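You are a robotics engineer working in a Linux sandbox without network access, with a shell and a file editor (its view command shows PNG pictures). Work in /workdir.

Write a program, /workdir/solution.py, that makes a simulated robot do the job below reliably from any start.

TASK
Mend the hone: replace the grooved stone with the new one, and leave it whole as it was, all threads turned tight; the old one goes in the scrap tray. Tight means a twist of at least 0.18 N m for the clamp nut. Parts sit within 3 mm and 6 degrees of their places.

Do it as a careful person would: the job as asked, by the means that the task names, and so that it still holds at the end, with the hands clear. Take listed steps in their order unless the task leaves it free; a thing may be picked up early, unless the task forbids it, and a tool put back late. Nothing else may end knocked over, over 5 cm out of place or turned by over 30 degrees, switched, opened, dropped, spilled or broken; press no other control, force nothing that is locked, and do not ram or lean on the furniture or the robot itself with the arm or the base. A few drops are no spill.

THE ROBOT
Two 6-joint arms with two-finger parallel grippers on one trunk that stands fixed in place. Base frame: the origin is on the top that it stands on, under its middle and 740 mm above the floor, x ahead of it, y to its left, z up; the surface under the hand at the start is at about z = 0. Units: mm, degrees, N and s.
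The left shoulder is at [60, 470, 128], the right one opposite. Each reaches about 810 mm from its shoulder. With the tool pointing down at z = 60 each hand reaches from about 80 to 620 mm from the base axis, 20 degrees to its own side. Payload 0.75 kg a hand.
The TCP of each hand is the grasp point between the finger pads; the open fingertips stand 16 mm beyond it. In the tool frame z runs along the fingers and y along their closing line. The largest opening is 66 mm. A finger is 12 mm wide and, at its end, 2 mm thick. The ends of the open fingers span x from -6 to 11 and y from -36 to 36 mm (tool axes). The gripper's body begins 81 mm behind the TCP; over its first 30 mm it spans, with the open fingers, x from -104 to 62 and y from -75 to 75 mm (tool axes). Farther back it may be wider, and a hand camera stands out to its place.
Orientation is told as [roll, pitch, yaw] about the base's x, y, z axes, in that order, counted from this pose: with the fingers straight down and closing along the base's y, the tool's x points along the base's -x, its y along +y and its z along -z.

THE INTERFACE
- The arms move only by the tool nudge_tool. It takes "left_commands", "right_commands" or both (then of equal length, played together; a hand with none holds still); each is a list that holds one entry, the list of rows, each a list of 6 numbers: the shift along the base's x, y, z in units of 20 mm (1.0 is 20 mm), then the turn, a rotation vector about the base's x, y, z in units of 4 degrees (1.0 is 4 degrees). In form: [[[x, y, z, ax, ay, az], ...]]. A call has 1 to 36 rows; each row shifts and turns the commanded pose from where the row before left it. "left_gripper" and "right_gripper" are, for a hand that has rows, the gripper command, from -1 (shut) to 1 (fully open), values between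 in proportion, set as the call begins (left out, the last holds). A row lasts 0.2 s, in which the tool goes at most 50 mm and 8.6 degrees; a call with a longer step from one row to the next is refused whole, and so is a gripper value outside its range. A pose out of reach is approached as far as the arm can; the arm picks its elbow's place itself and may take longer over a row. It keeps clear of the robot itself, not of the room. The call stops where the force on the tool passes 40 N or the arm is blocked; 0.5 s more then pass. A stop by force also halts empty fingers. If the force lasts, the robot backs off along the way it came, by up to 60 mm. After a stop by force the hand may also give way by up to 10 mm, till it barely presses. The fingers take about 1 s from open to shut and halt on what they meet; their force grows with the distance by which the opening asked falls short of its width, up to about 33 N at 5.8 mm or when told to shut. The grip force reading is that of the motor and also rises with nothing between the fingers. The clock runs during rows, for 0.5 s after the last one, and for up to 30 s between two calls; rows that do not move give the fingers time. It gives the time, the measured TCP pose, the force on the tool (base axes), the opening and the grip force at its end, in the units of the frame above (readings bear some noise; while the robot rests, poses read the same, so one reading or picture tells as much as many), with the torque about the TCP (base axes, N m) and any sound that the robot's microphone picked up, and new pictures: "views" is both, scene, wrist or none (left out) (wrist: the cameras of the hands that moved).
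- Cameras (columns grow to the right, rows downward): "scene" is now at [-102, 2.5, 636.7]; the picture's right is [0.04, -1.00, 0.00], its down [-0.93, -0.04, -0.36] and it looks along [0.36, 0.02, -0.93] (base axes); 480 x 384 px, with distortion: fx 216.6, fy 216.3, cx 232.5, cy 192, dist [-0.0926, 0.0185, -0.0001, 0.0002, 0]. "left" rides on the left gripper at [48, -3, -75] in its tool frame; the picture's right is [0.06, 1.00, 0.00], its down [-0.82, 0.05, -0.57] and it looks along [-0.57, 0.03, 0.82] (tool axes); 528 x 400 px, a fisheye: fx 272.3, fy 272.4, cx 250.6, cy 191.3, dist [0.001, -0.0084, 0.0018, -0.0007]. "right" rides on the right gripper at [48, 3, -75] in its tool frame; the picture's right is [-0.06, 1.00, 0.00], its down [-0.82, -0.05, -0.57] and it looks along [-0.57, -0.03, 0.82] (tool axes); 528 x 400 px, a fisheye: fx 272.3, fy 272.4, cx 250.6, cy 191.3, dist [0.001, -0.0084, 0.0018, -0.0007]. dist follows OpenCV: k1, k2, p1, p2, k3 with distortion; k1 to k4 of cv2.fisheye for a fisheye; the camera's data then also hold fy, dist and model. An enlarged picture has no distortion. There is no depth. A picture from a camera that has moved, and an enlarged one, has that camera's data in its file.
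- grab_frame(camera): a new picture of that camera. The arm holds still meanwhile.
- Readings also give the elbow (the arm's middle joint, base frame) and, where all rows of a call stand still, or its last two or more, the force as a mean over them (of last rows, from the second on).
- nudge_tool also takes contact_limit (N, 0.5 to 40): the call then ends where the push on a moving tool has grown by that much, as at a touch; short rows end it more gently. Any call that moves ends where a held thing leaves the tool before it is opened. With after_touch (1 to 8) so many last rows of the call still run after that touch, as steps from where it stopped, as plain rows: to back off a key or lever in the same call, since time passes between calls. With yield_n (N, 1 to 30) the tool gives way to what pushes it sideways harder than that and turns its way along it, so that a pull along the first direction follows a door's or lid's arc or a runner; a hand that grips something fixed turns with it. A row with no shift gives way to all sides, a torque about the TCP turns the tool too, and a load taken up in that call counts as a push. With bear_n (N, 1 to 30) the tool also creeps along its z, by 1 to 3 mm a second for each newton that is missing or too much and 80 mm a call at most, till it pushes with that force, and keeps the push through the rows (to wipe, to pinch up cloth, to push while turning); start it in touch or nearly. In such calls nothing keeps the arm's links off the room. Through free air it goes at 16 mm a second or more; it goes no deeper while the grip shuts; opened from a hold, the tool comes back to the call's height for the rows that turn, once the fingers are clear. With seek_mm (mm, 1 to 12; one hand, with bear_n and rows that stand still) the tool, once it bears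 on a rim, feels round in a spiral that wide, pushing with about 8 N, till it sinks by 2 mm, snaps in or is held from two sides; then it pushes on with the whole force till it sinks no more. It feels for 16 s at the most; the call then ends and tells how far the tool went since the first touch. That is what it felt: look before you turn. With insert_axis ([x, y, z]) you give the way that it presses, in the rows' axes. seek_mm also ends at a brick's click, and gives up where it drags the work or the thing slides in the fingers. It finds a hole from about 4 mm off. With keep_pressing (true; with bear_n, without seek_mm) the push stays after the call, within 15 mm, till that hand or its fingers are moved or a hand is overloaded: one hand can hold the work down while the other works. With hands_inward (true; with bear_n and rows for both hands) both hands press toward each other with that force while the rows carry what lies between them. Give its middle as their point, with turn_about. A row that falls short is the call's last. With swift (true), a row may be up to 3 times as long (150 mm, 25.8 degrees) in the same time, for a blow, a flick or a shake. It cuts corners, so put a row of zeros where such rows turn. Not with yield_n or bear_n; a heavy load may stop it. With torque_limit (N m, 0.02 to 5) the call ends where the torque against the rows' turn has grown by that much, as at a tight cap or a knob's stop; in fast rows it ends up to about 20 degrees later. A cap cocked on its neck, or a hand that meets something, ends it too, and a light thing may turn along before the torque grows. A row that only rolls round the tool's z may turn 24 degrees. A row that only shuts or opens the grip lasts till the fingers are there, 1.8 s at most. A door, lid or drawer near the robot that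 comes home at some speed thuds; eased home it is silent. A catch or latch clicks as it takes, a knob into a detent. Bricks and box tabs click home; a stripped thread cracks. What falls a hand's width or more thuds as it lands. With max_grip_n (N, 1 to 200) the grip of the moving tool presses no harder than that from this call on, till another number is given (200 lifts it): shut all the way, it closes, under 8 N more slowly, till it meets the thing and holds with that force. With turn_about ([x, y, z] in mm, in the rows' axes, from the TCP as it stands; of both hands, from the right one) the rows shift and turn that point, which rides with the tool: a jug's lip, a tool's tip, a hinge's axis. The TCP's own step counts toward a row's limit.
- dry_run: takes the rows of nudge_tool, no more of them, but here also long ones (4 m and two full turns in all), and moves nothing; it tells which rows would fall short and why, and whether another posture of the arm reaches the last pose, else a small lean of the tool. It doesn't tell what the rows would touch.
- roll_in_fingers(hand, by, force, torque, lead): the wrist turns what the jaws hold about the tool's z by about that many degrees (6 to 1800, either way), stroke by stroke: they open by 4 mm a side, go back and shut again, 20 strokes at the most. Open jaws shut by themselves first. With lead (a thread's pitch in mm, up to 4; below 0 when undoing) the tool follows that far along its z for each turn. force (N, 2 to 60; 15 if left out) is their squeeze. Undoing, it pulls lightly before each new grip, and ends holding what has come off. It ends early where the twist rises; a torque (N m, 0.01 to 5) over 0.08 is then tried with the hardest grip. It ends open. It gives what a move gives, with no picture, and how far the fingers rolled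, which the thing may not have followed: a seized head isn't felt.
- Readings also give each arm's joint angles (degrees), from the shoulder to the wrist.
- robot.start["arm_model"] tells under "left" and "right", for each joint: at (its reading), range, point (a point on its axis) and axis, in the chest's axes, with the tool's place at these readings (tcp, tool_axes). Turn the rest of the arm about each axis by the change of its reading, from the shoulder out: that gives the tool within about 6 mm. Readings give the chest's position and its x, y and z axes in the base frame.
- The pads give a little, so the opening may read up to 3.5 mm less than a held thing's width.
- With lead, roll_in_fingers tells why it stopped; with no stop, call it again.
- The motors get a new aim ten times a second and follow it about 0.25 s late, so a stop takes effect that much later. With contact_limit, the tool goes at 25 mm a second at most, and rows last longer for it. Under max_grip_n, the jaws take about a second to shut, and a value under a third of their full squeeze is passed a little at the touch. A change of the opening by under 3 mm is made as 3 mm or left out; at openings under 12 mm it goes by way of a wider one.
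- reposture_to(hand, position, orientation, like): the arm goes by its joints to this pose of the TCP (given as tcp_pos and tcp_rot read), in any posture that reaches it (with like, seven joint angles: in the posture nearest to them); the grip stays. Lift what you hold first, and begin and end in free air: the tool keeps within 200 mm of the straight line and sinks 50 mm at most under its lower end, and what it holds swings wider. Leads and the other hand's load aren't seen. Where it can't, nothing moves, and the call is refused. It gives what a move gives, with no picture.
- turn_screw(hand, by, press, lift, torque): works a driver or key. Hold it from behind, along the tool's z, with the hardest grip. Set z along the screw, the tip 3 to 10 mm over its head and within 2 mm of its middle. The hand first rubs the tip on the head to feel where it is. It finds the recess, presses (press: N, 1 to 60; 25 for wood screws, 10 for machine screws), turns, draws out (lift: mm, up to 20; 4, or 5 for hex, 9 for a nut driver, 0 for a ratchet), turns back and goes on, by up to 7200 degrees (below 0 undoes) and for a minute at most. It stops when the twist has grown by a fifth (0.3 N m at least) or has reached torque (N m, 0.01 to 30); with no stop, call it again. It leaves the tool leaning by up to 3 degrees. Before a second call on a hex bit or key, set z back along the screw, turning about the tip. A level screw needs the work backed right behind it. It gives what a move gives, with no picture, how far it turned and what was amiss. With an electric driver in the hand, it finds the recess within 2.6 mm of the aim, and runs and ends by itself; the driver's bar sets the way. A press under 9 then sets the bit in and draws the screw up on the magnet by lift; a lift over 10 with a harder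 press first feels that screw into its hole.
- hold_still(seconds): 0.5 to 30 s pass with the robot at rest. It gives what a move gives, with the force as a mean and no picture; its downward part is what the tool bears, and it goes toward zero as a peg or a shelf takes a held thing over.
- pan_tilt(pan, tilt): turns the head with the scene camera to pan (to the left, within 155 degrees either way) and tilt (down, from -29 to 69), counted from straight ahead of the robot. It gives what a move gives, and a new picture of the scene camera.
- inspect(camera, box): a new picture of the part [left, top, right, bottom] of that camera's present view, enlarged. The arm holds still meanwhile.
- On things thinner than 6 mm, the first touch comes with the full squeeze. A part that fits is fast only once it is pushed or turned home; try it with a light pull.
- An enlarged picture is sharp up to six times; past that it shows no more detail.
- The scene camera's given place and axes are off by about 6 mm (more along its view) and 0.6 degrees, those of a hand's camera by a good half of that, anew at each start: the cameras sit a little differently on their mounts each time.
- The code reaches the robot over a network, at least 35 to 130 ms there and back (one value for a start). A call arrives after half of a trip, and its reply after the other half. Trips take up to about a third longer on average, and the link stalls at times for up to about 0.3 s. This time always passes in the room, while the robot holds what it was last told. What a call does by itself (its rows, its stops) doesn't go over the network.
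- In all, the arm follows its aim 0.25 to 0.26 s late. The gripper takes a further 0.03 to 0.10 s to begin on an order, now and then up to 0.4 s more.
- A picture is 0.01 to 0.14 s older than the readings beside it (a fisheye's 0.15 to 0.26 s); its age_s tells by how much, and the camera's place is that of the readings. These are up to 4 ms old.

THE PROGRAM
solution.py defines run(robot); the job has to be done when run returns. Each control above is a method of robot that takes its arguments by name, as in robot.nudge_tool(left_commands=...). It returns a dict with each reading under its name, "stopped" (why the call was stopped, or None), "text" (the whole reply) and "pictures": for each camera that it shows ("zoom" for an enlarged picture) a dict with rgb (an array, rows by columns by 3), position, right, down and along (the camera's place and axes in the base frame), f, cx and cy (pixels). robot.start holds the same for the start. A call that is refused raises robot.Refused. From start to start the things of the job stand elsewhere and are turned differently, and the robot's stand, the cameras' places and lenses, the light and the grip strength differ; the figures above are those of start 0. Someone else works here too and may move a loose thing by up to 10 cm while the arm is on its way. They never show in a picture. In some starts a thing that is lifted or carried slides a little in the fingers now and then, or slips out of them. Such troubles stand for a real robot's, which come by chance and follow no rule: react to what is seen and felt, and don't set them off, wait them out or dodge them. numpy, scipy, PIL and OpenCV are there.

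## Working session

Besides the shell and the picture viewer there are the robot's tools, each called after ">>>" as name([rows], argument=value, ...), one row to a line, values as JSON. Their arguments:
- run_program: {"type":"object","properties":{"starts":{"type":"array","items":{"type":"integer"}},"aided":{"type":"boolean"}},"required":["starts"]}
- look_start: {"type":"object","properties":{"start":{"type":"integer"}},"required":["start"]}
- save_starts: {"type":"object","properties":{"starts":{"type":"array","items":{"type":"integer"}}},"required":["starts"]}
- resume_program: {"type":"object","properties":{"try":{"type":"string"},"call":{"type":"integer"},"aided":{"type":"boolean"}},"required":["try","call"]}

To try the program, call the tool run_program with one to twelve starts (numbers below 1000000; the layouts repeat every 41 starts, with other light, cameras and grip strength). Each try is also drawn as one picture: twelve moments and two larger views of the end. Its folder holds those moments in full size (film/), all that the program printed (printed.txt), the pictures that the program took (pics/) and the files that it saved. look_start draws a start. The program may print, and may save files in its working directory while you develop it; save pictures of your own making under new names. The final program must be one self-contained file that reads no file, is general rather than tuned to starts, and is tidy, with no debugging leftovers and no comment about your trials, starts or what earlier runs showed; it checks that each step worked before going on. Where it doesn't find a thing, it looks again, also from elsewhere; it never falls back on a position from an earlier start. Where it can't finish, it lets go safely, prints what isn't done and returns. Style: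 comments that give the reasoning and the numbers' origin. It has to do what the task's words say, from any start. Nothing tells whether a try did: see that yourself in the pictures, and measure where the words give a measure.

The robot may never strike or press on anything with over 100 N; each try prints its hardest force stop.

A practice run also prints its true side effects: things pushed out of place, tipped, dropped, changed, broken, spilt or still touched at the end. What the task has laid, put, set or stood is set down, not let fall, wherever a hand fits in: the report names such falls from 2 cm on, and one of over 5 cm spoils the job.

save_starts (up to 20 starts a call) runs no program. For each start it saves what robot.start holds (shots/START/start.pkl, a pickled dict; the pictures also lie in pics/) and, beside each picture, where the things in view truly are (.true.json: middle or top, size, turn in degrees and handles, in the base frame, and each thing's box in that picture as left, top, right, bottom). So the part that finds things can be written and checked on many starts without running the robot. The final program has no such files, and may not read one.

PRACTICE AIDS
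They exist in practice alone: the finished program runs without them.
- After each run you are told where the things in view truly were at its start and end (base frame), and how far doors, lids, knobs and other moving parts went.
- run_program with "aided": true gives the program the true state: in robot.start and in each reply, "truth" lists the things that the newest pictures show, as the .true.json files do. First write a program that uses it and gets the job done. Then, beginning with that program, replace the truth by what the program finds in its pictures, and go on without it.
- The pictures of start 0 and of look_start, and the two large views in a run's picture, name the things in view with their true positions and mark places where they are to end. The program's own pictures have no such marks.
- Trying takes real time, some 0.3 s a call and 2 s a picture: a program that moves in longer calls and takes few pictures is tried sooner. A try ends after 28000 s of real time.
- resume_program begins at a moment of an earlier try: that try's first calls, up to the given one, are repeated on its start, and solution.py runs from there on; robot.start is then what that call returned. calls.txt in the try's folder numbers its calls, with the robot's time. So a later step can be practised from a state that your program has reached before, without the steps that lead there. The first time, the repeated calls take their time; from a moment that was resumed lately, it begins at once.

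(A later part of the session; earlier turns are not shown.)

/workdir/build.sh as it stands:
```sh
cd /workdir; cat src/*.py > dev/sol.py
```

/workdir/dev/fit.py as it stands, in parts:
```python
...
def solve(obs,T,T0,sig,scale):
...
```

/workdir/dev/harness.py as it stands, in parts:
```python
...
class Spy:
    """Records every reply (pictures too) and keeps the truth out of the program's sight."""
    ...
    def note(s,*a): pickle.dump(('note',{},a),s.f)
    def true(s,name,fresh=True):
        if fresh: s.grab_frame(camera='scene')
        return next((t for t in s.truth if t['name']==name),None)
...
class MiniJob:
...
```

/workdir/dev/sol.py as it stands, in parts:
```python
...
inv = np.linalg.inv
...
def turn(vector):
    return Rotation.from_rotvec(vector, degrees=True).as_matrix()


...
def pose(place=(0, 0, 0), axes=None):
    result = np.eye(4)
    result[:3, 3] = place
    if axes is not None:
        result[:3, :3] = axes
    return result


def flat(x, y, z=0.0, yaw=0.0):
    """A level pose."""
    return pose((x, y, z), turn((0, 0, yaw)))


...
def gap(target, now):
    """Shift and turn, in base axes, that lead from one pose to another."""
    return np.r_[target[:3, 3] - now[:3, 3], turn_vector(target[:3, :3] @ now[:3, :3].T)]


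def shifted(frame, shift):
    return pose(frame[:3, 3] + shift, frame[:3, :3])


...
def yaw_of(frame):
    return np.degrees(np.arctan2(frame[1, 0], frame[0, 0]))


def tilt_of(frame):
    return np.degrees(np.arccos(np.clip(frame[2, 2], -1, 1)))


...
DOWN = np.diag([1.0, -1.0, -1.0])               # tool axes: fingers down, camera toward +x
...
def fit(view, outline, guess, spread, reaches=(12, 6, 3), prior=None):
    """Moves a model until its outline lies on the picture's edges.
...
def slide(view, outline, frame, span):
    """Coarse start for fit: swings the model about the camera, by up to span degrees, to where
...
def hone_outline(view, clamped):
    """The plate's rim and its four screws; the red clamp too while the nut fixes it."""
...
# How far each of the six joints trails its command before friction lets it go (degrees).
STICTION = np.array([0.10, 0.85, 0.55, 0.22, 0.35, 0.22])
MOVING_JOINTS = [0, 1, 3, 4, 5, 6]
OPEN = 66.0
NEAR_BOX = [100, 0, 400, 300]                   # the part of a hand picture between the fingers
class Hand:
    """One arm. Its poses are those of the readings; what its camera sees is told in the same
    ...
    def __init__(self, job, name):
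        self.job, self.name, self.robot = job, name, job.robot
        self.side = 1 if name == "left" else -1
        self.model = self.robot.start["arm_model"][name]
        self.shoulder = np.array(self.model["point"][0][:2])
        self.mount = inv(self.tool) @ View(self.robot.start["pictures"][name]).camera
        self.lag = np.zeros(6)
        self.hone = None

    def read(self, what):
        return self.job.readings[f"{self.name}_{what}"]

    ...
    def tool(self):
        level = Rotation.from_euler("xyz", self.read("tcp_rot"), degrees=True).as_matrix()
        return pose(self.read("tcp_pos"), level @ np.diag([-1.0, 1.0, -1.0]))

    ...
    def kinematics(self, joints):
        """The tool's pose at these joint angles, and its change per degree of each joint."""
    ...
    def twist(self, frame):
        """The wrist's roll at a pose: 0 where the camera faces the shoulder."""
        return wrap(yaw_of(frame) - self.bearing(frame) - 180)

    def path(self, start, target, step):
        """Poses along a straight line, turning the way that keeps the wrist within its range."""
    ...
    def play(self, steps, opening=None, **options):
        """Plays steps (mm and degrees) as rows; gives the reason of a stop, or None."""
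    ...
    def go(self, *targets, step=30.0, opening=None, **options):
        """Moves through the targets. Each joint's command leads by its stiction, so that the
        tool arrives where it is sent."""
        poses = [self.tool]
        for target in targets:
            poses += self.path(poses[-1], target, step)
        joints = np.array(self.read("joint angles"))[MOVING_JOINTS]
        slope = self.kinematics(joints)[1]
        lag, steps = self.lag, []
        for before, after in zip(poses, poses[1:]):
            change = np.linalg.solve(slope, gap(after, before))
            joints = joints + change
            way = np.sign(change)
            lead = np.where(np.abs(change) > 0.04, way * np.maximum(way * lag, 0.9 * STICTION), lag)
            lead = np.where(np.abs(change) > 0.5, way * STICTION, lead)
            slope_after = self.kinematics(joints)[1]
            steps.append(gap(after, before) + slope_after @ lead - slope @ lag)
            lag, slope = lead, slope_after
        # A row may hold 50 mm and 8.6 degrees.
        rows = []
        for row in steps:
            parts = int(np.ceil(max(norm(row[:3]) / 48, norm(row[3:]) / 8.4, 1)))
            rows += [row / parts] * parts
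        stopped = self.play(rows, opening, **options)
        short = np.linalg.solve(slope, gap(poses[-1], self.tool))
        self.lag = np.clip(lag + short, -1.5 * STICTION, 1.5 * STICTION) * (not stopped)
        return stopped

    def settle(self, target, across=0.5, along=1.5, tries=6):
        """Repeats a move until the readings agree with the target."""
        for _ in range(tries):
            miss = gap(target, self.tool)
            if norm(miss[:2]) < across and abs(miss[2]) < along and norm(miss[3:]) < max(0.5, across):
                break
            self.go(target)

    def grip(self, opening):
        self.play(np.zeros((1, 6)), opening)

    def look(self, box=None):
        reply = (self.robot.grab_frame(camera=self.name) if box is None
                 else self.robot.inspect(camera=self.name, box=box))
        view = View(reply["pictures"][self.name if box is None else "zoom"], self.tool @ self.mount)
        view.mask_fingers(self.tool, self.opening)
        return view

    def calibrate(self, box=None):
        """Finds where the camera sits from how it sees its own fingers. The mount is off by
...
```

View /workdir/pics/m.png

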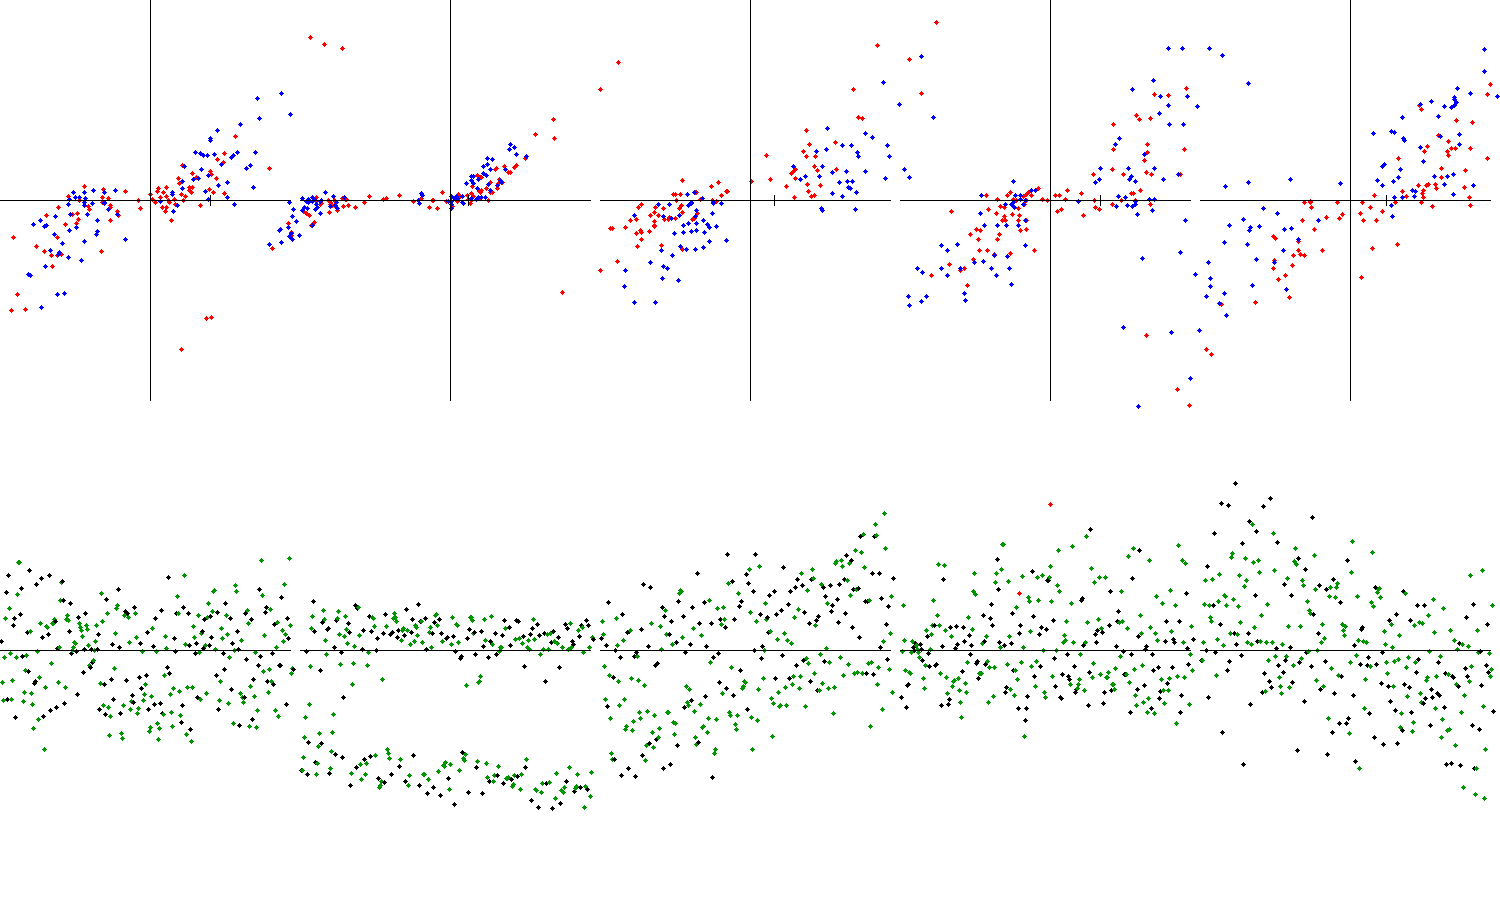

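```bash
cd /workdir; python3 - <<'E'
s=open('src/40_hand.py').read()
s=s.replace('''STICTION = np.array([0.10, 0.85, 0.55, 0.22, 0.35, 0.22])
''','''STICTION = np.array([0.11, 0.75, 0.38, 0.16, 0.24, 0.18])
# A joint this near its aim (about 0.3 mm at the tool, 0.8 mm in height) is left at rest.
NEAR_ENOUGH = np.array([0.035, 0.10, 0.07, 0.09, 0.09, 0.25])
''')
a=s.index("        joints = np.array(self.read(\"joint angles\"))[MOVING_JOINTS]\n        slope")
b=s.index("        # A row may hold")
s=s[:a]+'''        joints = np.array(self.read("joint angles"))[MOVING_JOINTS]
        slope = self.kinematics(joints)[1]
        lag, steps = self.lag, []
        for before, after in zip(poses, poses[1:]):
            change = np.linalg.solve(slope, gap(after, before))
            joints = joints + change
            way = np.sign(change)
            lead = np.where(np.abs(change) > NEAR_ENOUGH, way * np.maximum(way * lag, STICTION),
                            np.clip(lag, -0.4 * STICTION, 0.4 * STICTION))
            slope_after = self.kinematics(joints)[1]
            steps.append(gap(after, before) + slope_after @ lead - slope @ lag)
            lag, slope = lead, slope_after
'''+s[b:]
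s=s.replace('''        self.lag = np.clip(lag + short, -1.5 * STICTION, 1.5 * STICTION) * (not stopped)
''','''        self.lag = np.clip(lag + short, -1.5 * STICTION, 1.5 * STICTION) * (not stopped)
        self.strain = (lag + short - self.lag) * (not stopped)
''')
s=s.replace('''        lag, steps = self.lag, []
''','''        lag, steps = self.lag, []
        ease = slope @ self.strain
''')
s=s.replace('''        # A row may hold''','''        steps[0] = steps[0] - ease
        # A row may hold''')
s=s.replace('''        self.lag = np.zeros(6)
''','''        self.lag = np.zeros(6)                  # command less reading, within the stiction
        self.strain = np.zeros(6)               # the rest of it: what presses on a contact
''')
s=s.replace('''    def grip(self, opening):''','''    def roll(self, angle, step=23.5, **options):
        """Turns the last joint alone; a positive angle is anticlockwise from above."""
        count = int(np.ceil(abs(angle) / step))
        row = np.r_[0, 0, 0, -self.tool[:3, 2] * angle / max(count, 1)]
        return self.play([row] * count, **options)

    def grip(self, opening):''')
open('src/40_hand.py','w').write(s)
E
sh build.sh
cat >> dev/harness.py <<'E'
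def save_state(robot,h): robot.note('state',robot.n,h.name,h.mount,h.hone,h.lag,h.strain)
def load_state(run,h,n):
    for k,_,a in read(run):
        if k=='note' and a[0]=='state' and a[2]==h.name and a[1]<=n: h.mount,h.hone,h.lag,h.strain=a[3:]
def extra(r): return [l for l in r['text'].split('\n') if not l.startswith(('left','right_','chest','head'))]
E
cat > solution.py <<'E'
import sys; sys.path.insert(0,'/workdir/dev')
from sol import *
from harness import *
def run(robot):
    robot=Spy(robot); job=MiniJob(robot)
    t=robot.true('clamp nut',False); H=flat(*t['centre'][:2],0,t['yaw'])
    h=Hand(job,'right')
    def show(tag):
        T=inv(h.hone)@h.tool@pose(axes=DOWN);save_state(robot,h)
        print(tag,robot.n,'t',job.readings['t'],T[:3,3].round(1),'tilt %.1f yaw %.0f'%(tilt_of(T),yaw_of(T)),'F',h.read('ft_force'),h.read('torque')[2],'w',h.opening)
    h.go(pose((220,-200,280),turn((0,0,-135))@DOWN),H@pose((0,0,150),DOWN)); h.calibrate()
    h.hone=H
    for z in(130,92):
        T=h.hone@pose((-1,0,z),DOWN); h.go(T)
        v=h.look(NEAR_BOX);o=hone_outline(v,True)
        h.hone,sh=fit(v,o,slide(v,o,h.hone,9),[20,20,20,6,6,6],(14,8,4,3),h.hone);print(gap(h.hone,H),sh)
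    at=lambda z,yaw: h.hone@flat(0,0,z,yaw)@pose(axes=DOWN)
    h.go(at(92,0),opening=38);h.settle(at(92,0));h.go(at(71,0),step=8);show('down')
    tw=h.twist(h.tool); lo,hi=-165-tw,165-tw; h.roll(lo); risen=0
    for k in range(11):
        h.settle(at(71+risen,lo),.6,1.2,3); show('set'); h.grip(0)
        if k==0:
            for i in range(5): h.roll(4); show('undo')
            h.roll(hi-lo-20)
        else: h.roll(hi-lo)
        risen+=(hi-lo)/360*1.25; show('rolled'); T=h.tool
        if k in(0,5,6,7,8,9,10):
            h.go(shifted(T,[0,0,9]),step=5); show('pulled'); print(robot.true('clamp nut')['centre'])
            if h.tool[2,3]-T[2,3]>6: break
            h.go(T)
        h.grip(38); h.roll(lo-hi)
    h.go(shifted(h.tool,[0,0,20]),step=8); h.go(at(100,0)); show('off'); h.look(NEAR_BOX); h.look([180,100,320,240])
    h.go(h.hone@pose((-40,0,110),DOWN));h.look([190,20,310,140]);robot.inspect(camera='scene',box=[215,190,275,235])
E
```

```text
(no output)
```

>>> run_program(starts=[1], aided=true)

```text
start 1: the program ran to its end; ended at 99 s after 73 calls; force stops 2, the hardest at 50 N; side effects: none; picture: runs/013_start1/film.png
truly, at the start (base frame, mm): new stone middle [201.0, 296.0, 13.0], turned -12.0 degrees; stone clamp middle [145.0, -1.0, 45.0], turned -90.0 degrees; clamp nut middle [145.0, -9.0, 59.0], turned -90.0 degrees; grooved stone middle [145.0, 75.0, 25.0], turned -90.0 degrees; tray top [56.0, -178.0, 4.0], turned -70.0 degrees; honing leaflet middle [416.0, 19.0, 133.0], turned -74.0 degrees; scrap tray middle [56.0, -178.0, 13.0], turned -70.0 degrees
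truly, at the end (base frame, mm): new stone middle [201.0, 296.0, 13.0], turned -12.0 degrees; stone clamp middle [146.0, -1.0, 45.0], turned -94.0 degrees; clamp nut middle [145.0, -9.0, 61.0], turned 109.0 degrees; grooved stone middle [145.0, 75.0, 25.0], turned -90.0 degrees; tray top [56.0, -178.0, 4.0], turned -70.0 degrees; scrap tray middle [56.0, -178.0, 13.0], turned -70.0 degrees; honing leaflet middle [416.0, 19.0, 133.0], turned -74.0 degrees; largest rawhide disc middle [-135.0, -380.0, 7.0], turned -79.0 degrees
[-0.49  8.47 -1.32  1.37 -0.83 -0.98] 0.9298892988929889
[-1.35  8.11 -1.07  1.4  -0.78 -0.87] 0.8962962962962963
down 14 t 13.3 [ 2.5 -3.3 72.6] tilt 1.7 yaw 1 F [0.3, 0.8, 2.1] -0.03 w 38.0
set 18 t 18.1 [ 3.8 -2.1 71.8] tilt 1.9 yaw -175 F [-0.3, -3.7, 0.1] 0.02 w 38.0
undo 20 t 19.9 [ 3.1  0.4 72.2] tilt 1.8 yaw -172 F [-0.2, -2.6, 0.8] -0.11 w 24.7
undo 21 t 20.7 [ 3.1  0.6 72.2] tilt 1.8 yaw -168 F [0.1, -2.5, 2.4] -0.07 w 24.7
undo 22 t 21.5 [ 3.   0.7 72.2] tilt 1.7 yaw -163 F [1.1, -0.9, 3.4] -0.03 w 24.7
undo 23 t 22.3 [ 2.9  0.9 72.2] tilt 1.8 yaw -159 F [0.1, -3.4, 0.3] -0.04 w 24.7
undo 24 t 23.1 [ 3.2  0.9 72. ] tilt 1.8 yaw -155 F [0.9, -2.3, -0.2] -0.03 w 24.7
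rolled 25 t 26.6 [ 1.9 -0.5 73.1] tilt 1.3 yaw 155 F [0.4, 1.7, 6.6] -0.01 w 24.1
pulled 26 t 27.6 [ 4.1 -1.3 75.5] tilt 3.0 yaw 155 F [2.9, 15.6, -16.0] 0.01 w 24.8
[145.0, -9.0, 60.0]
  [32] stopped: stopped in row 1 (right hand): the force on the tool passed its limit at 40 N (the readings are from after the stop); the commanded pose is now the measured one
set 33 t 36.8 [-10.5 -20.   79.8] tilt 2.2 yaw -171 F [-2.4, 14.4, 10.1] 0.24 w 37.3
rolled 35 t 41.4 [ 0.9 -0.2 72.1] tilt 0.1 yaw 154 F [-0.3, 0.5, 6.1] -0.07 w 24.8
set 40 t 49.5 [-10.6 -20.4  81.1] tilt 2.7 yaw -171 F [0.8, 5.1, 5.6] 0.06 w 38.0
rolled 42 t 54.5 [ -6.6 -20.4  74.4] tilt 1.4 yaw 158 F [0.2, 0.7, -0.5] -0.04 w 0.0
  [44] stopped: stopped in row 10 (right hand): the force on the tool passed its limit at 50 N (the readings are from after the stop); the commanded pose is now the measured one
set 47 t 65.7 [ -4.1 -35.  100.8] tilt 8.4 yaw -173 F [0.6, 5.8, -0.4] -0.02 w 38.0
rolled 49 t 70.1 [ -4.3 -35.4 102.5] tilt 10.8 yaw 82 F [0.2, 2.7, 0.5] -0.02 w 0.0
set 54 t 76.9 [ -1.3 -34.8 106.1] tilt 12.7 yaw -177 F [0.2, -0.5, -1.2] 0.01 w 38.0
rolled 56 t 81.3 [ -3.7 -35.4 109.9] tilt 15.6 yaw 87 F [-0.3, 5.3, 0.8] -0.04 w 0.0
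set 61 t 88.3 [ -1.6 -34.1 114.8] tilt 17.6 yaw -178 F [-0.7, -2.7, -2.1] 0.03 w 38.0
rolled 63 t 93.1 [ -2.5 -35.  111.7] tilt 18.6 yaw 152 F [0.6, 5.4, -0.1] 0.03 w 0.0
pulled 64 t 94.4 [  7.7 -65.1 178.4] tilt 33.8 yaw 143 F [0.7, -5.5, -1.6] 0.01 w 0.0
[145.0, -9.0, 61.0]
off 67 t 96.1 [ 11.  -65.8 164.9] tilt 34.6 yaw 137 F [0.4, 1.4, 0.3] -0.02 w 0.0
```

```bash
cd /workdir; ls -d runs/013*; head -30 runs/013*/printed.txt
```

```text
runs/013_start1
[-0.49  8.47 -1.32  1.37 -0.83 -0.98] 0.9298892988929889
[-1.35  8.11 -1.07  1.4  -0.78 -0.87] 0.8962962962962963
down 14 t 13.3 [ 2.5 -3.3 72.6] tilt 1.7 yaw 1 F [0.3, 0.8, 2.1] -0.03 w 38.0
set 18 t 18.1 [ 3.8 -2.1 71.8] tilt 1.9 yaw -175 F [-0.3, -3.7, 0.1] 0.02 w 38.0
undo 20 t 19.9 [ 3.1  0.4 72.2] tilt 1.8 yaw -172 F [-0.2, -2.6, 0.8] -0.11 w 24.7
undo 21 t 20.7 [ 3.1  0.6 72.2] tilt 1.8 yaw -168 F [0.1, -2.5, 2.4] -0.07 w 24.7
undo 22 t 21.5 [ 3.   0.7 72.2] tilt 1.7 yaw -163 F [1.1, -0.9, 3.4] -0.03 w 24.7
undo 23 t 22.3 [ 2.9  0.9 72.2] tilt 1.8 yaw -159 F [0.1, -3.4, 0.3] -0.04 w 24.7
undo 24 t 23.1 [ 3.2  0.9 72. ] tilt 1.8 yaw -155 F [0.9, -2.3, -0.2] -0.03 w 24.7
rolled 25 t 26.6 [ 1.9 -0.5 73.1] tilt 1.3 yaw 155 F [0.4, 1.7, 6.6] -0.01 w 24.1
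pulled 26 t 27.6 [ 4.1 -1.3 75.5] tilt 3.0 yaw 155 F [2.9, 15.6, -16.0] 0.01 w 24.8
[145.0, -9.0, 60.0]
  [32] stopped: stopped in row 1 (right hand): the force on the tool passed its limit at 40 N (the readings are from after the stop); the commanded pose is now the measured one
set 33 t 36.8 [-10.5 -20.   79.8] tilt 2.2 yaw -171 F [-2.4, 14.4, 10.1] 0.24 w 37.3
rolled 35 t 41.4 [ 0.9 -0.2 72.1] tilt 0.1 yaw 154 F [-0.3, 0.5, 6.1] -0.07 w 24.8
set 40 t 49.5 [-10.6 -20.4  81.1] tilt 2.7 yaw -171 F [0.8, 5.1, 5.6] 0.06 w 38.0
rolled 42 t 54.5 [ -6.6 -20.4  74.4] tilt 1.4 yaw 158 F [0.2, 0.7, -0.5] -0.04 w 0.0
  [44] stopped: stopped in row 10 (right hand): the force on the tool passed its limit at 50 N (the readings are from after the stop); the commanded pose is now the measured one
set 47 t 65.7 [ -4.1 -35.  100.8] tilt 8.4 yaw -173 F [0.6, 5.8, -0.4] -0.02 w 38.0
rolled 49 t 70.1 [ -4.3 -35.4 102.5] tilt 10.8 yaw 82 F [0.2, 2.7, 0.5] -0.02 w 0.0
set 54 t 76.9 [ -1.3 -34.8 106.1] tilt 12.7 yaw -177 F [0.2, -0.5, -1.2] 0.01 w 38.0
rolled 56 t 81.3 [ -3.7 -35.4 109.9] tilt 15.6 yaw 87 F [-0.3, 5.3, 0.8] -0.04 w 0.0
set 61 t 88.3 [ -1.6 -34.1 114.8] tilt 17.6 yaw -178 F [-0.7, -2.7, -2.1] 0.03 w 38.0
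rolled 63 t 93.1 [ -2.5 -35.  111.7] tilt 18.6 yaw 152 F [0.6, 5.4, -0.1] 0.03 w 0.0
pulled 64 t 94.4 [  7.7 -65.1 178.4] tilt 33.8 yaw 143 F [0.7, -5.5, -1.6] 0.01 w 0.0
[145.0, -9.0, 61.0]
off 67 t 96.1 [ 11.  -65.8 164.9] tilt 34.6 yaw 137 F [0.4, 1.4, 0.3] -0.02 w 0.0
```

```bash
cd /workdir; python3 - <<'E'
s=open('src/40_hand.py').read()
for l in ["        self.strain = (lag + short - self.lag) * (not stopped)\n","        ease = slope @ self.strain\n","        steps[0] = steps[0] - ease\n","        self.strain = np.zeros(6)               # the rest of it: what presses on a contact\n"]:
    assert l in s; s=s.replace(l,'')
open('src/40_hand.py','w').write(s)
s=open('dev/harness.py').read().replace(',h.lag,h.strain)',',h.lag)').replace('h.lag,h.strain=a[3:]','h.lag=a[3:6]');open('dev/harness.py','w').write(s)
E
sh build.sh
cat > solution.py <<'E'
import sys; sys.path.insert(0,'/workdir/dev')
from sol import *
from harness import *
def run(robot):
    robot=Spy(robot); job=MiniJob(robot)
    t=robot.true('clamp nut',False); H=flat(*t['centre'][:2],0,t['yaw'])
    h=Hand(job,'right')
    def show(tag):
        T=inv(h.hone)@h.tool@pose(axes=DOWN);save_state(robot,h)
        print(tag,robot.n,'t',job.readings['t'],T[:3,3].round(1),'tilt %.1f yaw %.0f'%(tilt_of(T),yaw_of(T)),'F',h.read('ft_force'),h.read('torque')[2],'w',h.opening)
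    h.go(pose((220,-200,280),turn((0,0,-135))@DOWN),H@pose((0,0,150),DOWN)); h.calibrate()
    h.hone=H
    for z in(130,92):
        T=h.hone@pose((-1,0,z),DOWN); h.go(T)
        v=h.look(NEAR_BOX);o=hone_outline(v,True)
        h.hone,sh=fit(v,o,slide(v,o,h.hone,9),[20,20,20,6,6,6],(14,8,4,3),h.hone)
    at=lambda z,yaw: h.hone@flat(0,0,z,yaw)@pose(axes=DOWN)
    h.go(at(92,0),opening=38);h.settle(at(92,0));h.go(at(71,0),step=8);show('down');h.settle(at(71,0));h.grip(0);show('grip')
    J=h.kinematics(np.array(h.read('joint angles'))[MOVING_JOINTS])[1];T0=h.tool;cmd=np.zeros(6);rec=[]
    for j,a in enumerate([1.2,2,1.5,2,2,-1.5]):
        for s in([1,-1,0] if j<5 else [1,2,0]):
            c=a*s*np.eye(6)[j];d=J@(c-cmd);cmd=c;h.play([d/2,d/2,0*d,0*d,0*d])
            dq=np.linalg.solve(J,gap(h.tool,T0));W=np.r_[h.read('ft_force'),h.read('torque')]
            tau=J[:3].T@W[:3]*57.3/1000+J[3:].T@W[3:];rec.append((cmd-dq,tau))
            v=h.look(NEAR_BOX);Tt,sh=fit(v,hone_outline(v,True),h.hone,[20,20,20,6,6,6],(8,4,3),h.hone)
            print(j,s,'lag',cmd-dq,'tau',tau,'F',W[:3],'read',gap(h.tool,T0)[:3].round(1),'hone',gap(Tt,h.hone).round(1))
    L,Ta=np.array(rec).transpose(1,0,2)
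    print([np.polyfit(L[:,j],Ta[:,j],1).round(2) for j in range(6)])
    h.grip(40)
E
```

```text
(no output)
```

>>> run_program(starts=[1], aided=true)

```text
start 1: the program ran to its end; ended at 46 s after 51 calls; force stops 0; side effects: none; picture: runs/014_start1/film.png
truly, at the start (base frame, mm): new stone middle [201.0, 296.0, 13.0], turned -12.0 degrees; stone clamp middle [145.0, -1.0, 45.0], turned -90.0 degrees; clamp nut middle [145.0, -9.0, 59.0], turned -90.0 degrees; grooved stone middle [145.0, 75.0, 25.0], turned -90.0 degrees; tray top [56.0, -178.0, 4.0], turned -70.0 degrees; honing leaflet middle [416.0, 19.0, 133.0], turned -74.0 degrees; scrap tray middle [56.0, -178.0, 13.0], turned -70.0 degrees
truly, at the end (base frame, mm): new stone middle [201.0, 296.0, 13.0], turned -12.0 degrees; stone clamp middle [145.0, -1.0, 45.0], turned -90.0 degrees; clamp nut middle [145.0, -9.0, 59.0], turned -89.0 degrees; grooved stone middle [145.0, 75.0, 25.0], turned -90.0 degrees; tray top [56.0, -178.0, 4.0], turned -70.0 degrees; scrap tray middle [56.0, -178.0, 13.0], turned -70.0 degrees; honing leaflet middle [416.0, 19.0, 133.0], turned -74.0 degrees
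ne [-0.4 -0.9  2.4 -0.1  0.2  0. ]
1 -1 lag [ 0.08 -2.16  0.23 -0.18 -0.3   0.15] tau [ 0.17  4.46  1.29  0.17 -0.89  0.01] F [ 0.6  5.6 -9.7] read [ 0.1  0.  -0.2] hone [-0.3 -1.   2.3 -0.   0.2  0.1]
1 0 lag [ 0.09 -0.1   0.13 -0.2  -0.16  0.16] tau [ 0.05 -1.82 -0.89  0.17  0.28  0.  ] F [-0.2 -0.5  4.3] read [ 0.1  0.  -0.2] hone [-0.3 -0.9  2.4 -0.   0.2  0. ]
2 1 lag [ 0.1   0.16  1.19 -0.26  0.42  0.19] tau [-0.02 -4.43 -4.94 -0.01 -1.63 -0.02] F [1.6 8.6 8.6] read [ 0.   0.  -0.2] hone [-0.5 -0.8  2.3  0.   0.3  0.1]
2 -1 lag [ 0.09 -0.18 -1.23 -0.18 -0.31  0.16] tau [-0.52  3.7   5.81 -0.17  2.63  0.06] F [ -1.4 -13.6  -6.4] read [ 0.2  0.1 -0.2] hone [-0.3 -0.8  2.4  0.   0.2  0. ]
2 0 lag [ 0.07 -0.24  0.37 -0.17 -0.45  0.14] tau [-0.36 -0.58 -0.53  0.05 -0.05  0.  ] F [0.9 0.7 1.4] read [ 0.1  0.1 -0.2] hone [-0.3 -0.8  2.4 -0.   0.2  0.1]
3 1 lag [ 0.66 -0.25  0.33  0.53 -0.38  0.58] tau [-0.68 -1.18 -0.09 -0.67  0.54 -0.09] F [ 1.2 -2.4  3. ] read [ 0.7  0.  -0.5] hone [ 0.1 -1.   2.2 -0.   0.2 -0. ]
3 -1 lag [-0.45 -0.23  0.32 -0.87 -0.43 -0.24] tau [ 1.19 -0.82 -0.53  0.94  0.06  0.1 ] F [-2.6  0.8  2. ] read [ 0.   0.  -0.3] hone [-0.3 -1.1  2.4 -0.1  0.2  0.1]
3 0 lag [-0.12 -0.18  0.24  0.36 -0.31  0.26] tau [-0.17  0.15  0.61 -0.29  0.35 -0.05] F [ 0.1 -2.1 -0.2] read [ 0.2  0.  -0.3] hone [-0.2 -1.   2.4  0.   0.2  0. ]
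4 1 lag [ 0.04 -0.35  0.53 -0.04  1.32  0.46] tau [-0.41  0.6  -2.6  -0.34 -2.43 -0.09] F [ 2.9 10.4 -3.2] read [ 0.2  0.  -0.3] hone [-0.3 -1.   2.4 -0.   0.3  0.1]
4 -1 lag [ 0.02 -0.18  0.19  0.01 -2.1   0.22] tau [-0.46 -4.04  1.37 -0.25  3.06 -0.04] F [ -1.4 -13.9  10.9] read [ 0.3  0.4 -0.6] hone [-0.1 -1.1  2.3 -0.   0.1  0.1]
4 0 lag [ 0.07 -0.06 -0.02 -0.13  0.17  0.31] tau [-0.08  0.11  0.18 -0.08  0.01 -0.02] F [ 0.1 -0.6 -0.4] read [ 0.2  0.4 -0.6] hone [-0.3 -1.1  2.4 -0.   0.3  0.1]
5 1 lag [ 0.07 -0.06 -0.03 -0.15  0.18 -0.38] tau [ 0.32 -0.43 -0.06  0.06  0.    0.07] F [-1.  -0.9  0.6] read [ 0.2  0.4 -0.6] hone [-0.2 -1.   2.3  0.   0.2  0. ]
5 2 lag [ 0.08 -0.11  0.07 -0.16  0.06 -0.46] tau [ 0.03 -0.07  0.56 -0.04  0.3   0.09] F [-0.7 -2.5  0. ] read [ 0.2  0.4 -0.6] hone [-0.1 -1.1  2.3 -0.   0.1  0. ]
5 0 lag [ 0.07 -0.12  0.08 -0.12  0.03  0.91] tau [ 0.05 -0.09  0.83 -0.18  0.52 -0.11] F [-0.5 -3.6  0.2] read [ 0.2  0.4 -0.6] hone [-0.2 -1.1  2.3 -0.   0.2  0. ]
[array([-1.15,  0.04]), array([-3.2, -1.2]), array([-4.31,  0.8 ]), array([-0.99, -0.19]), array([-1.61,  0.13]), array([-0.15,  0.03])]
```

```bash
cd /workdir; ls; ls src dev runs; cat build.sh; cat src/00_head.py src/10_geo.py src/20_model.py
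```

```text
build.sh
dev
exp.py
mont.py
pics
runs
shots
solution.py
src
start0
tab.py
dev:
__pycache__
ba.py
ba2.py
base.py
fing.pkl
fing.py
fit.py
fr.py
geo.py
harness.py
sol.py
t1.py
t2.py
v.py

runs:
002_start1
005_start10
006_start10
007_start1
008_start13
008_start2
008_start27
008_start3
008_start4
008_start5
008_start7
008_start9
009_start1
009_start3
010_start1
011_start1
012_start1
012_start3
013_start1
014_start1

src:
00_head.py
10_geo.py
20_model.py
30_view.py
40_hand.py
cd /workdir; cat src/*.py > dev/sol.py
import cv2
import numpy as np
from scipy.spatial.transform import Rotation

# ---------------------------------------------------------------- geometry
# A pose is a 4 x 4 matrix; lengths are in mm, angles in degrees.

inv = np.linalg.inv
norm = np.linalg.norm


def turn(vector):
    return Rotation.from_rotvec(vector, degrees=True).as_matrix()


def turn_vector(matrix):
    return Rotation.from_matrix(matrix).as_rotvec(degrees=True)


def pose(place=(0, 0, 0), axes=None):
    result = np.eye(4)
    result[:3, 3] = place
    if axes is not None:
        result[:3, :3] = axes
    return result


def flat(x, y, z=0.0, yaw=0.0):
    """A level pose."""
    return pose((x, y, z), turn((0, 0, yaw)))


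def pose_of(six):
    return pose(six[:3], turn(six[3:]))


def six_of(frame):
    return np.r_[frame[:3, 3], turn_vector(frame[:3, :3])]


def gap(target, now):
    """Shift and turn, in base axes, that lead from one pose to another."""
    return np.r_[target[:3, 3] - now[:3, 3], turn_vector(target[:3, :3] @ now[:3, :3].T)]


def shifted(frame, shift):
    return pose(frame[:3, 3] + shift, frame[:3, :3])


def carry(frame, points):
    return np.asarray(points, float) @ frame[:3, :3].T + frame[:3, 3]


def yaw_of(frame):
    return np.degrees(np.arctan2(frame[1, 0], frame[0, 0]))


def tilt_of(frame):
    return np.degrees(np.arccos(np.clip(frame[2, 2], -1, 1)))


def wrap(angle, period=360.0):
    return (angle + period / 2) % period - period / 2


def ramp(value, zero, one):
    return np.clip((value - zero) / (one - zero), 0, 1)


# ---------------------------------------------------------------- the things
# Sizes are measured from camera pictures. Boxes are (lowest corner, highest corner).
# The hone's frame lies on the table under the stud, x from the stone toward the dowel.
# A loose part's frame lies in its middle, x along its length.

PLATE = ((-179, -40, 0), (41, 40, 12))
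BLOCK = ((-19, -25, 12), (31, 25, 38))          # carries the stud and the dowel
SCREWS = [(x, y, 12) for x in (-169.7, 31.5) for y in (-33.3, 33.3)]
SCREW_RADIUS = 3.7
STONE = ((-65, -18, -13), (65, 18, 13))
CLAMP = ((-39, -18, -7), (39, 18, 7))           # its holes lie on the +x side
NUT = ((-11, -11, -7), (11, 11, 7))             # stands for the round nut in sight tests
NUT_RADIUS = 13.0
TRAY = ((-95, -55, -12.5), (95, 55, 12.5))
STONE_SEAT, CLAMP_SEAT, NUT_SEAT = flat(-84, 0, 25), flat(-8, 0, 45), flat(0, 0, 59)

# A finger's outline as its hand camera sees it (tool frame, y from the pad): the two
# corners of the tip, a point down the pad's edge and a point along the finger's back.
FINGER = np.array([[9.14, 0.22, 15.88], [-0.85, -0.1, 15.07],
                   [-19.44, 5.15, -35.26], [23.25, 33.29, -55.75]])
DOWN = np.diag([1.0, -1.0, -1.0])               # tool axes: fingers down, camera toward +x


def box_outline(box, eye, spacing=4.0):
    """Points, directions and outward normals along a box's silhouette, seen from eye."""
    low, high = np.array(box, float)
    points, along, outward = [], [], []
    for a in range(3):
        b, c = (a + 1) % 3, (a + 2) % 3
        for sb, sc in ((-1, -1), (-1, 1), (1, -1), (1, 1)):
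            at_b, at_c = (high if sb > 0 else low)[b], (high if sc > 0 else low)[c]
            if (sb * (eye[b] - at_b) > 0) == (sc * (eye[c] - at_c) > 0):
                continue
            count = max(2, int((high[a] - low[a]) / spacing))
            edge = np.zeros((count, 3))
            edge[:, a], edge[:, b], edge[:, c] = np.linspace(low[a] + 2, high[a] - 2, count), at_b, at_c
            points.append(edge)
            along.append(np.tile(np.eye(3)[a], (count, 1)))
            outward.append(np.tile(sb * np.eye(3)[b] + sc * np.eye(3)[c], (count, 1)))
    return np.vstack(points), np.vstack(along), np.vstack(outward)


def circle(middle, radius, count=12):
    angle = np.arange(count) * 2 * np.pi / count + 0.1
    outward = np.c_[np.cos(angle), np.sin(angle), 0 * angle]
    return np.array(middle) + radius * outward, outward[:, [1, 0, 2]] * [-1, 1, 0], outward


def finger_outline(opening):
    tip, heel, pad, back = FINGER
    points, along, outward = [], [], []
    for mirror in (np.array([1, 1, 1]), np.array([1, -1, 1])):
        for a, b, out, share in ((tip, heel, (0, -1, 0), np.linspace(0.25, 0.75, 5)),
                                 (heel, pad, (-0.3, -1, 0), np.linspace(0.06, 0.75, 14)),
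                                 (tip, back, (1, 0.3, 0.5), np.linspace(0.08, 0.75, 12))):
            points.append((a + share[:, None] * (b - a) + [0, opening / 2, 0]) * mirror)
            along.append(np.tile((b - a) / norm(b - a) * mirror, (len(share), 1)))
            outward.append(np.tile(out * mirror, (len(share), 1)))
    return np.vstack(points), np.vstack(along), np.vstack(outward)


def screened(eye, points, frame, box, margin=2.0):
    """Which of the points a box, standing at frame, hides from eye."""
    local = inv(frame)
    eye, ray = carry(local, eye), carry(local, points) - carry(local, eye)
    ray[np.abs(ray) < 1e-9] = 1e-9
    a, b = (np.array(box[0]) - margin - eye) / ray, (np.array(box[1]) + margin - eye) / ray
    enter, leave = np.minimum(a, b).max(1), np.maximum(a, b).min(1)
    return (enter < leave) & (enter < 1) & (leave > 0)
```

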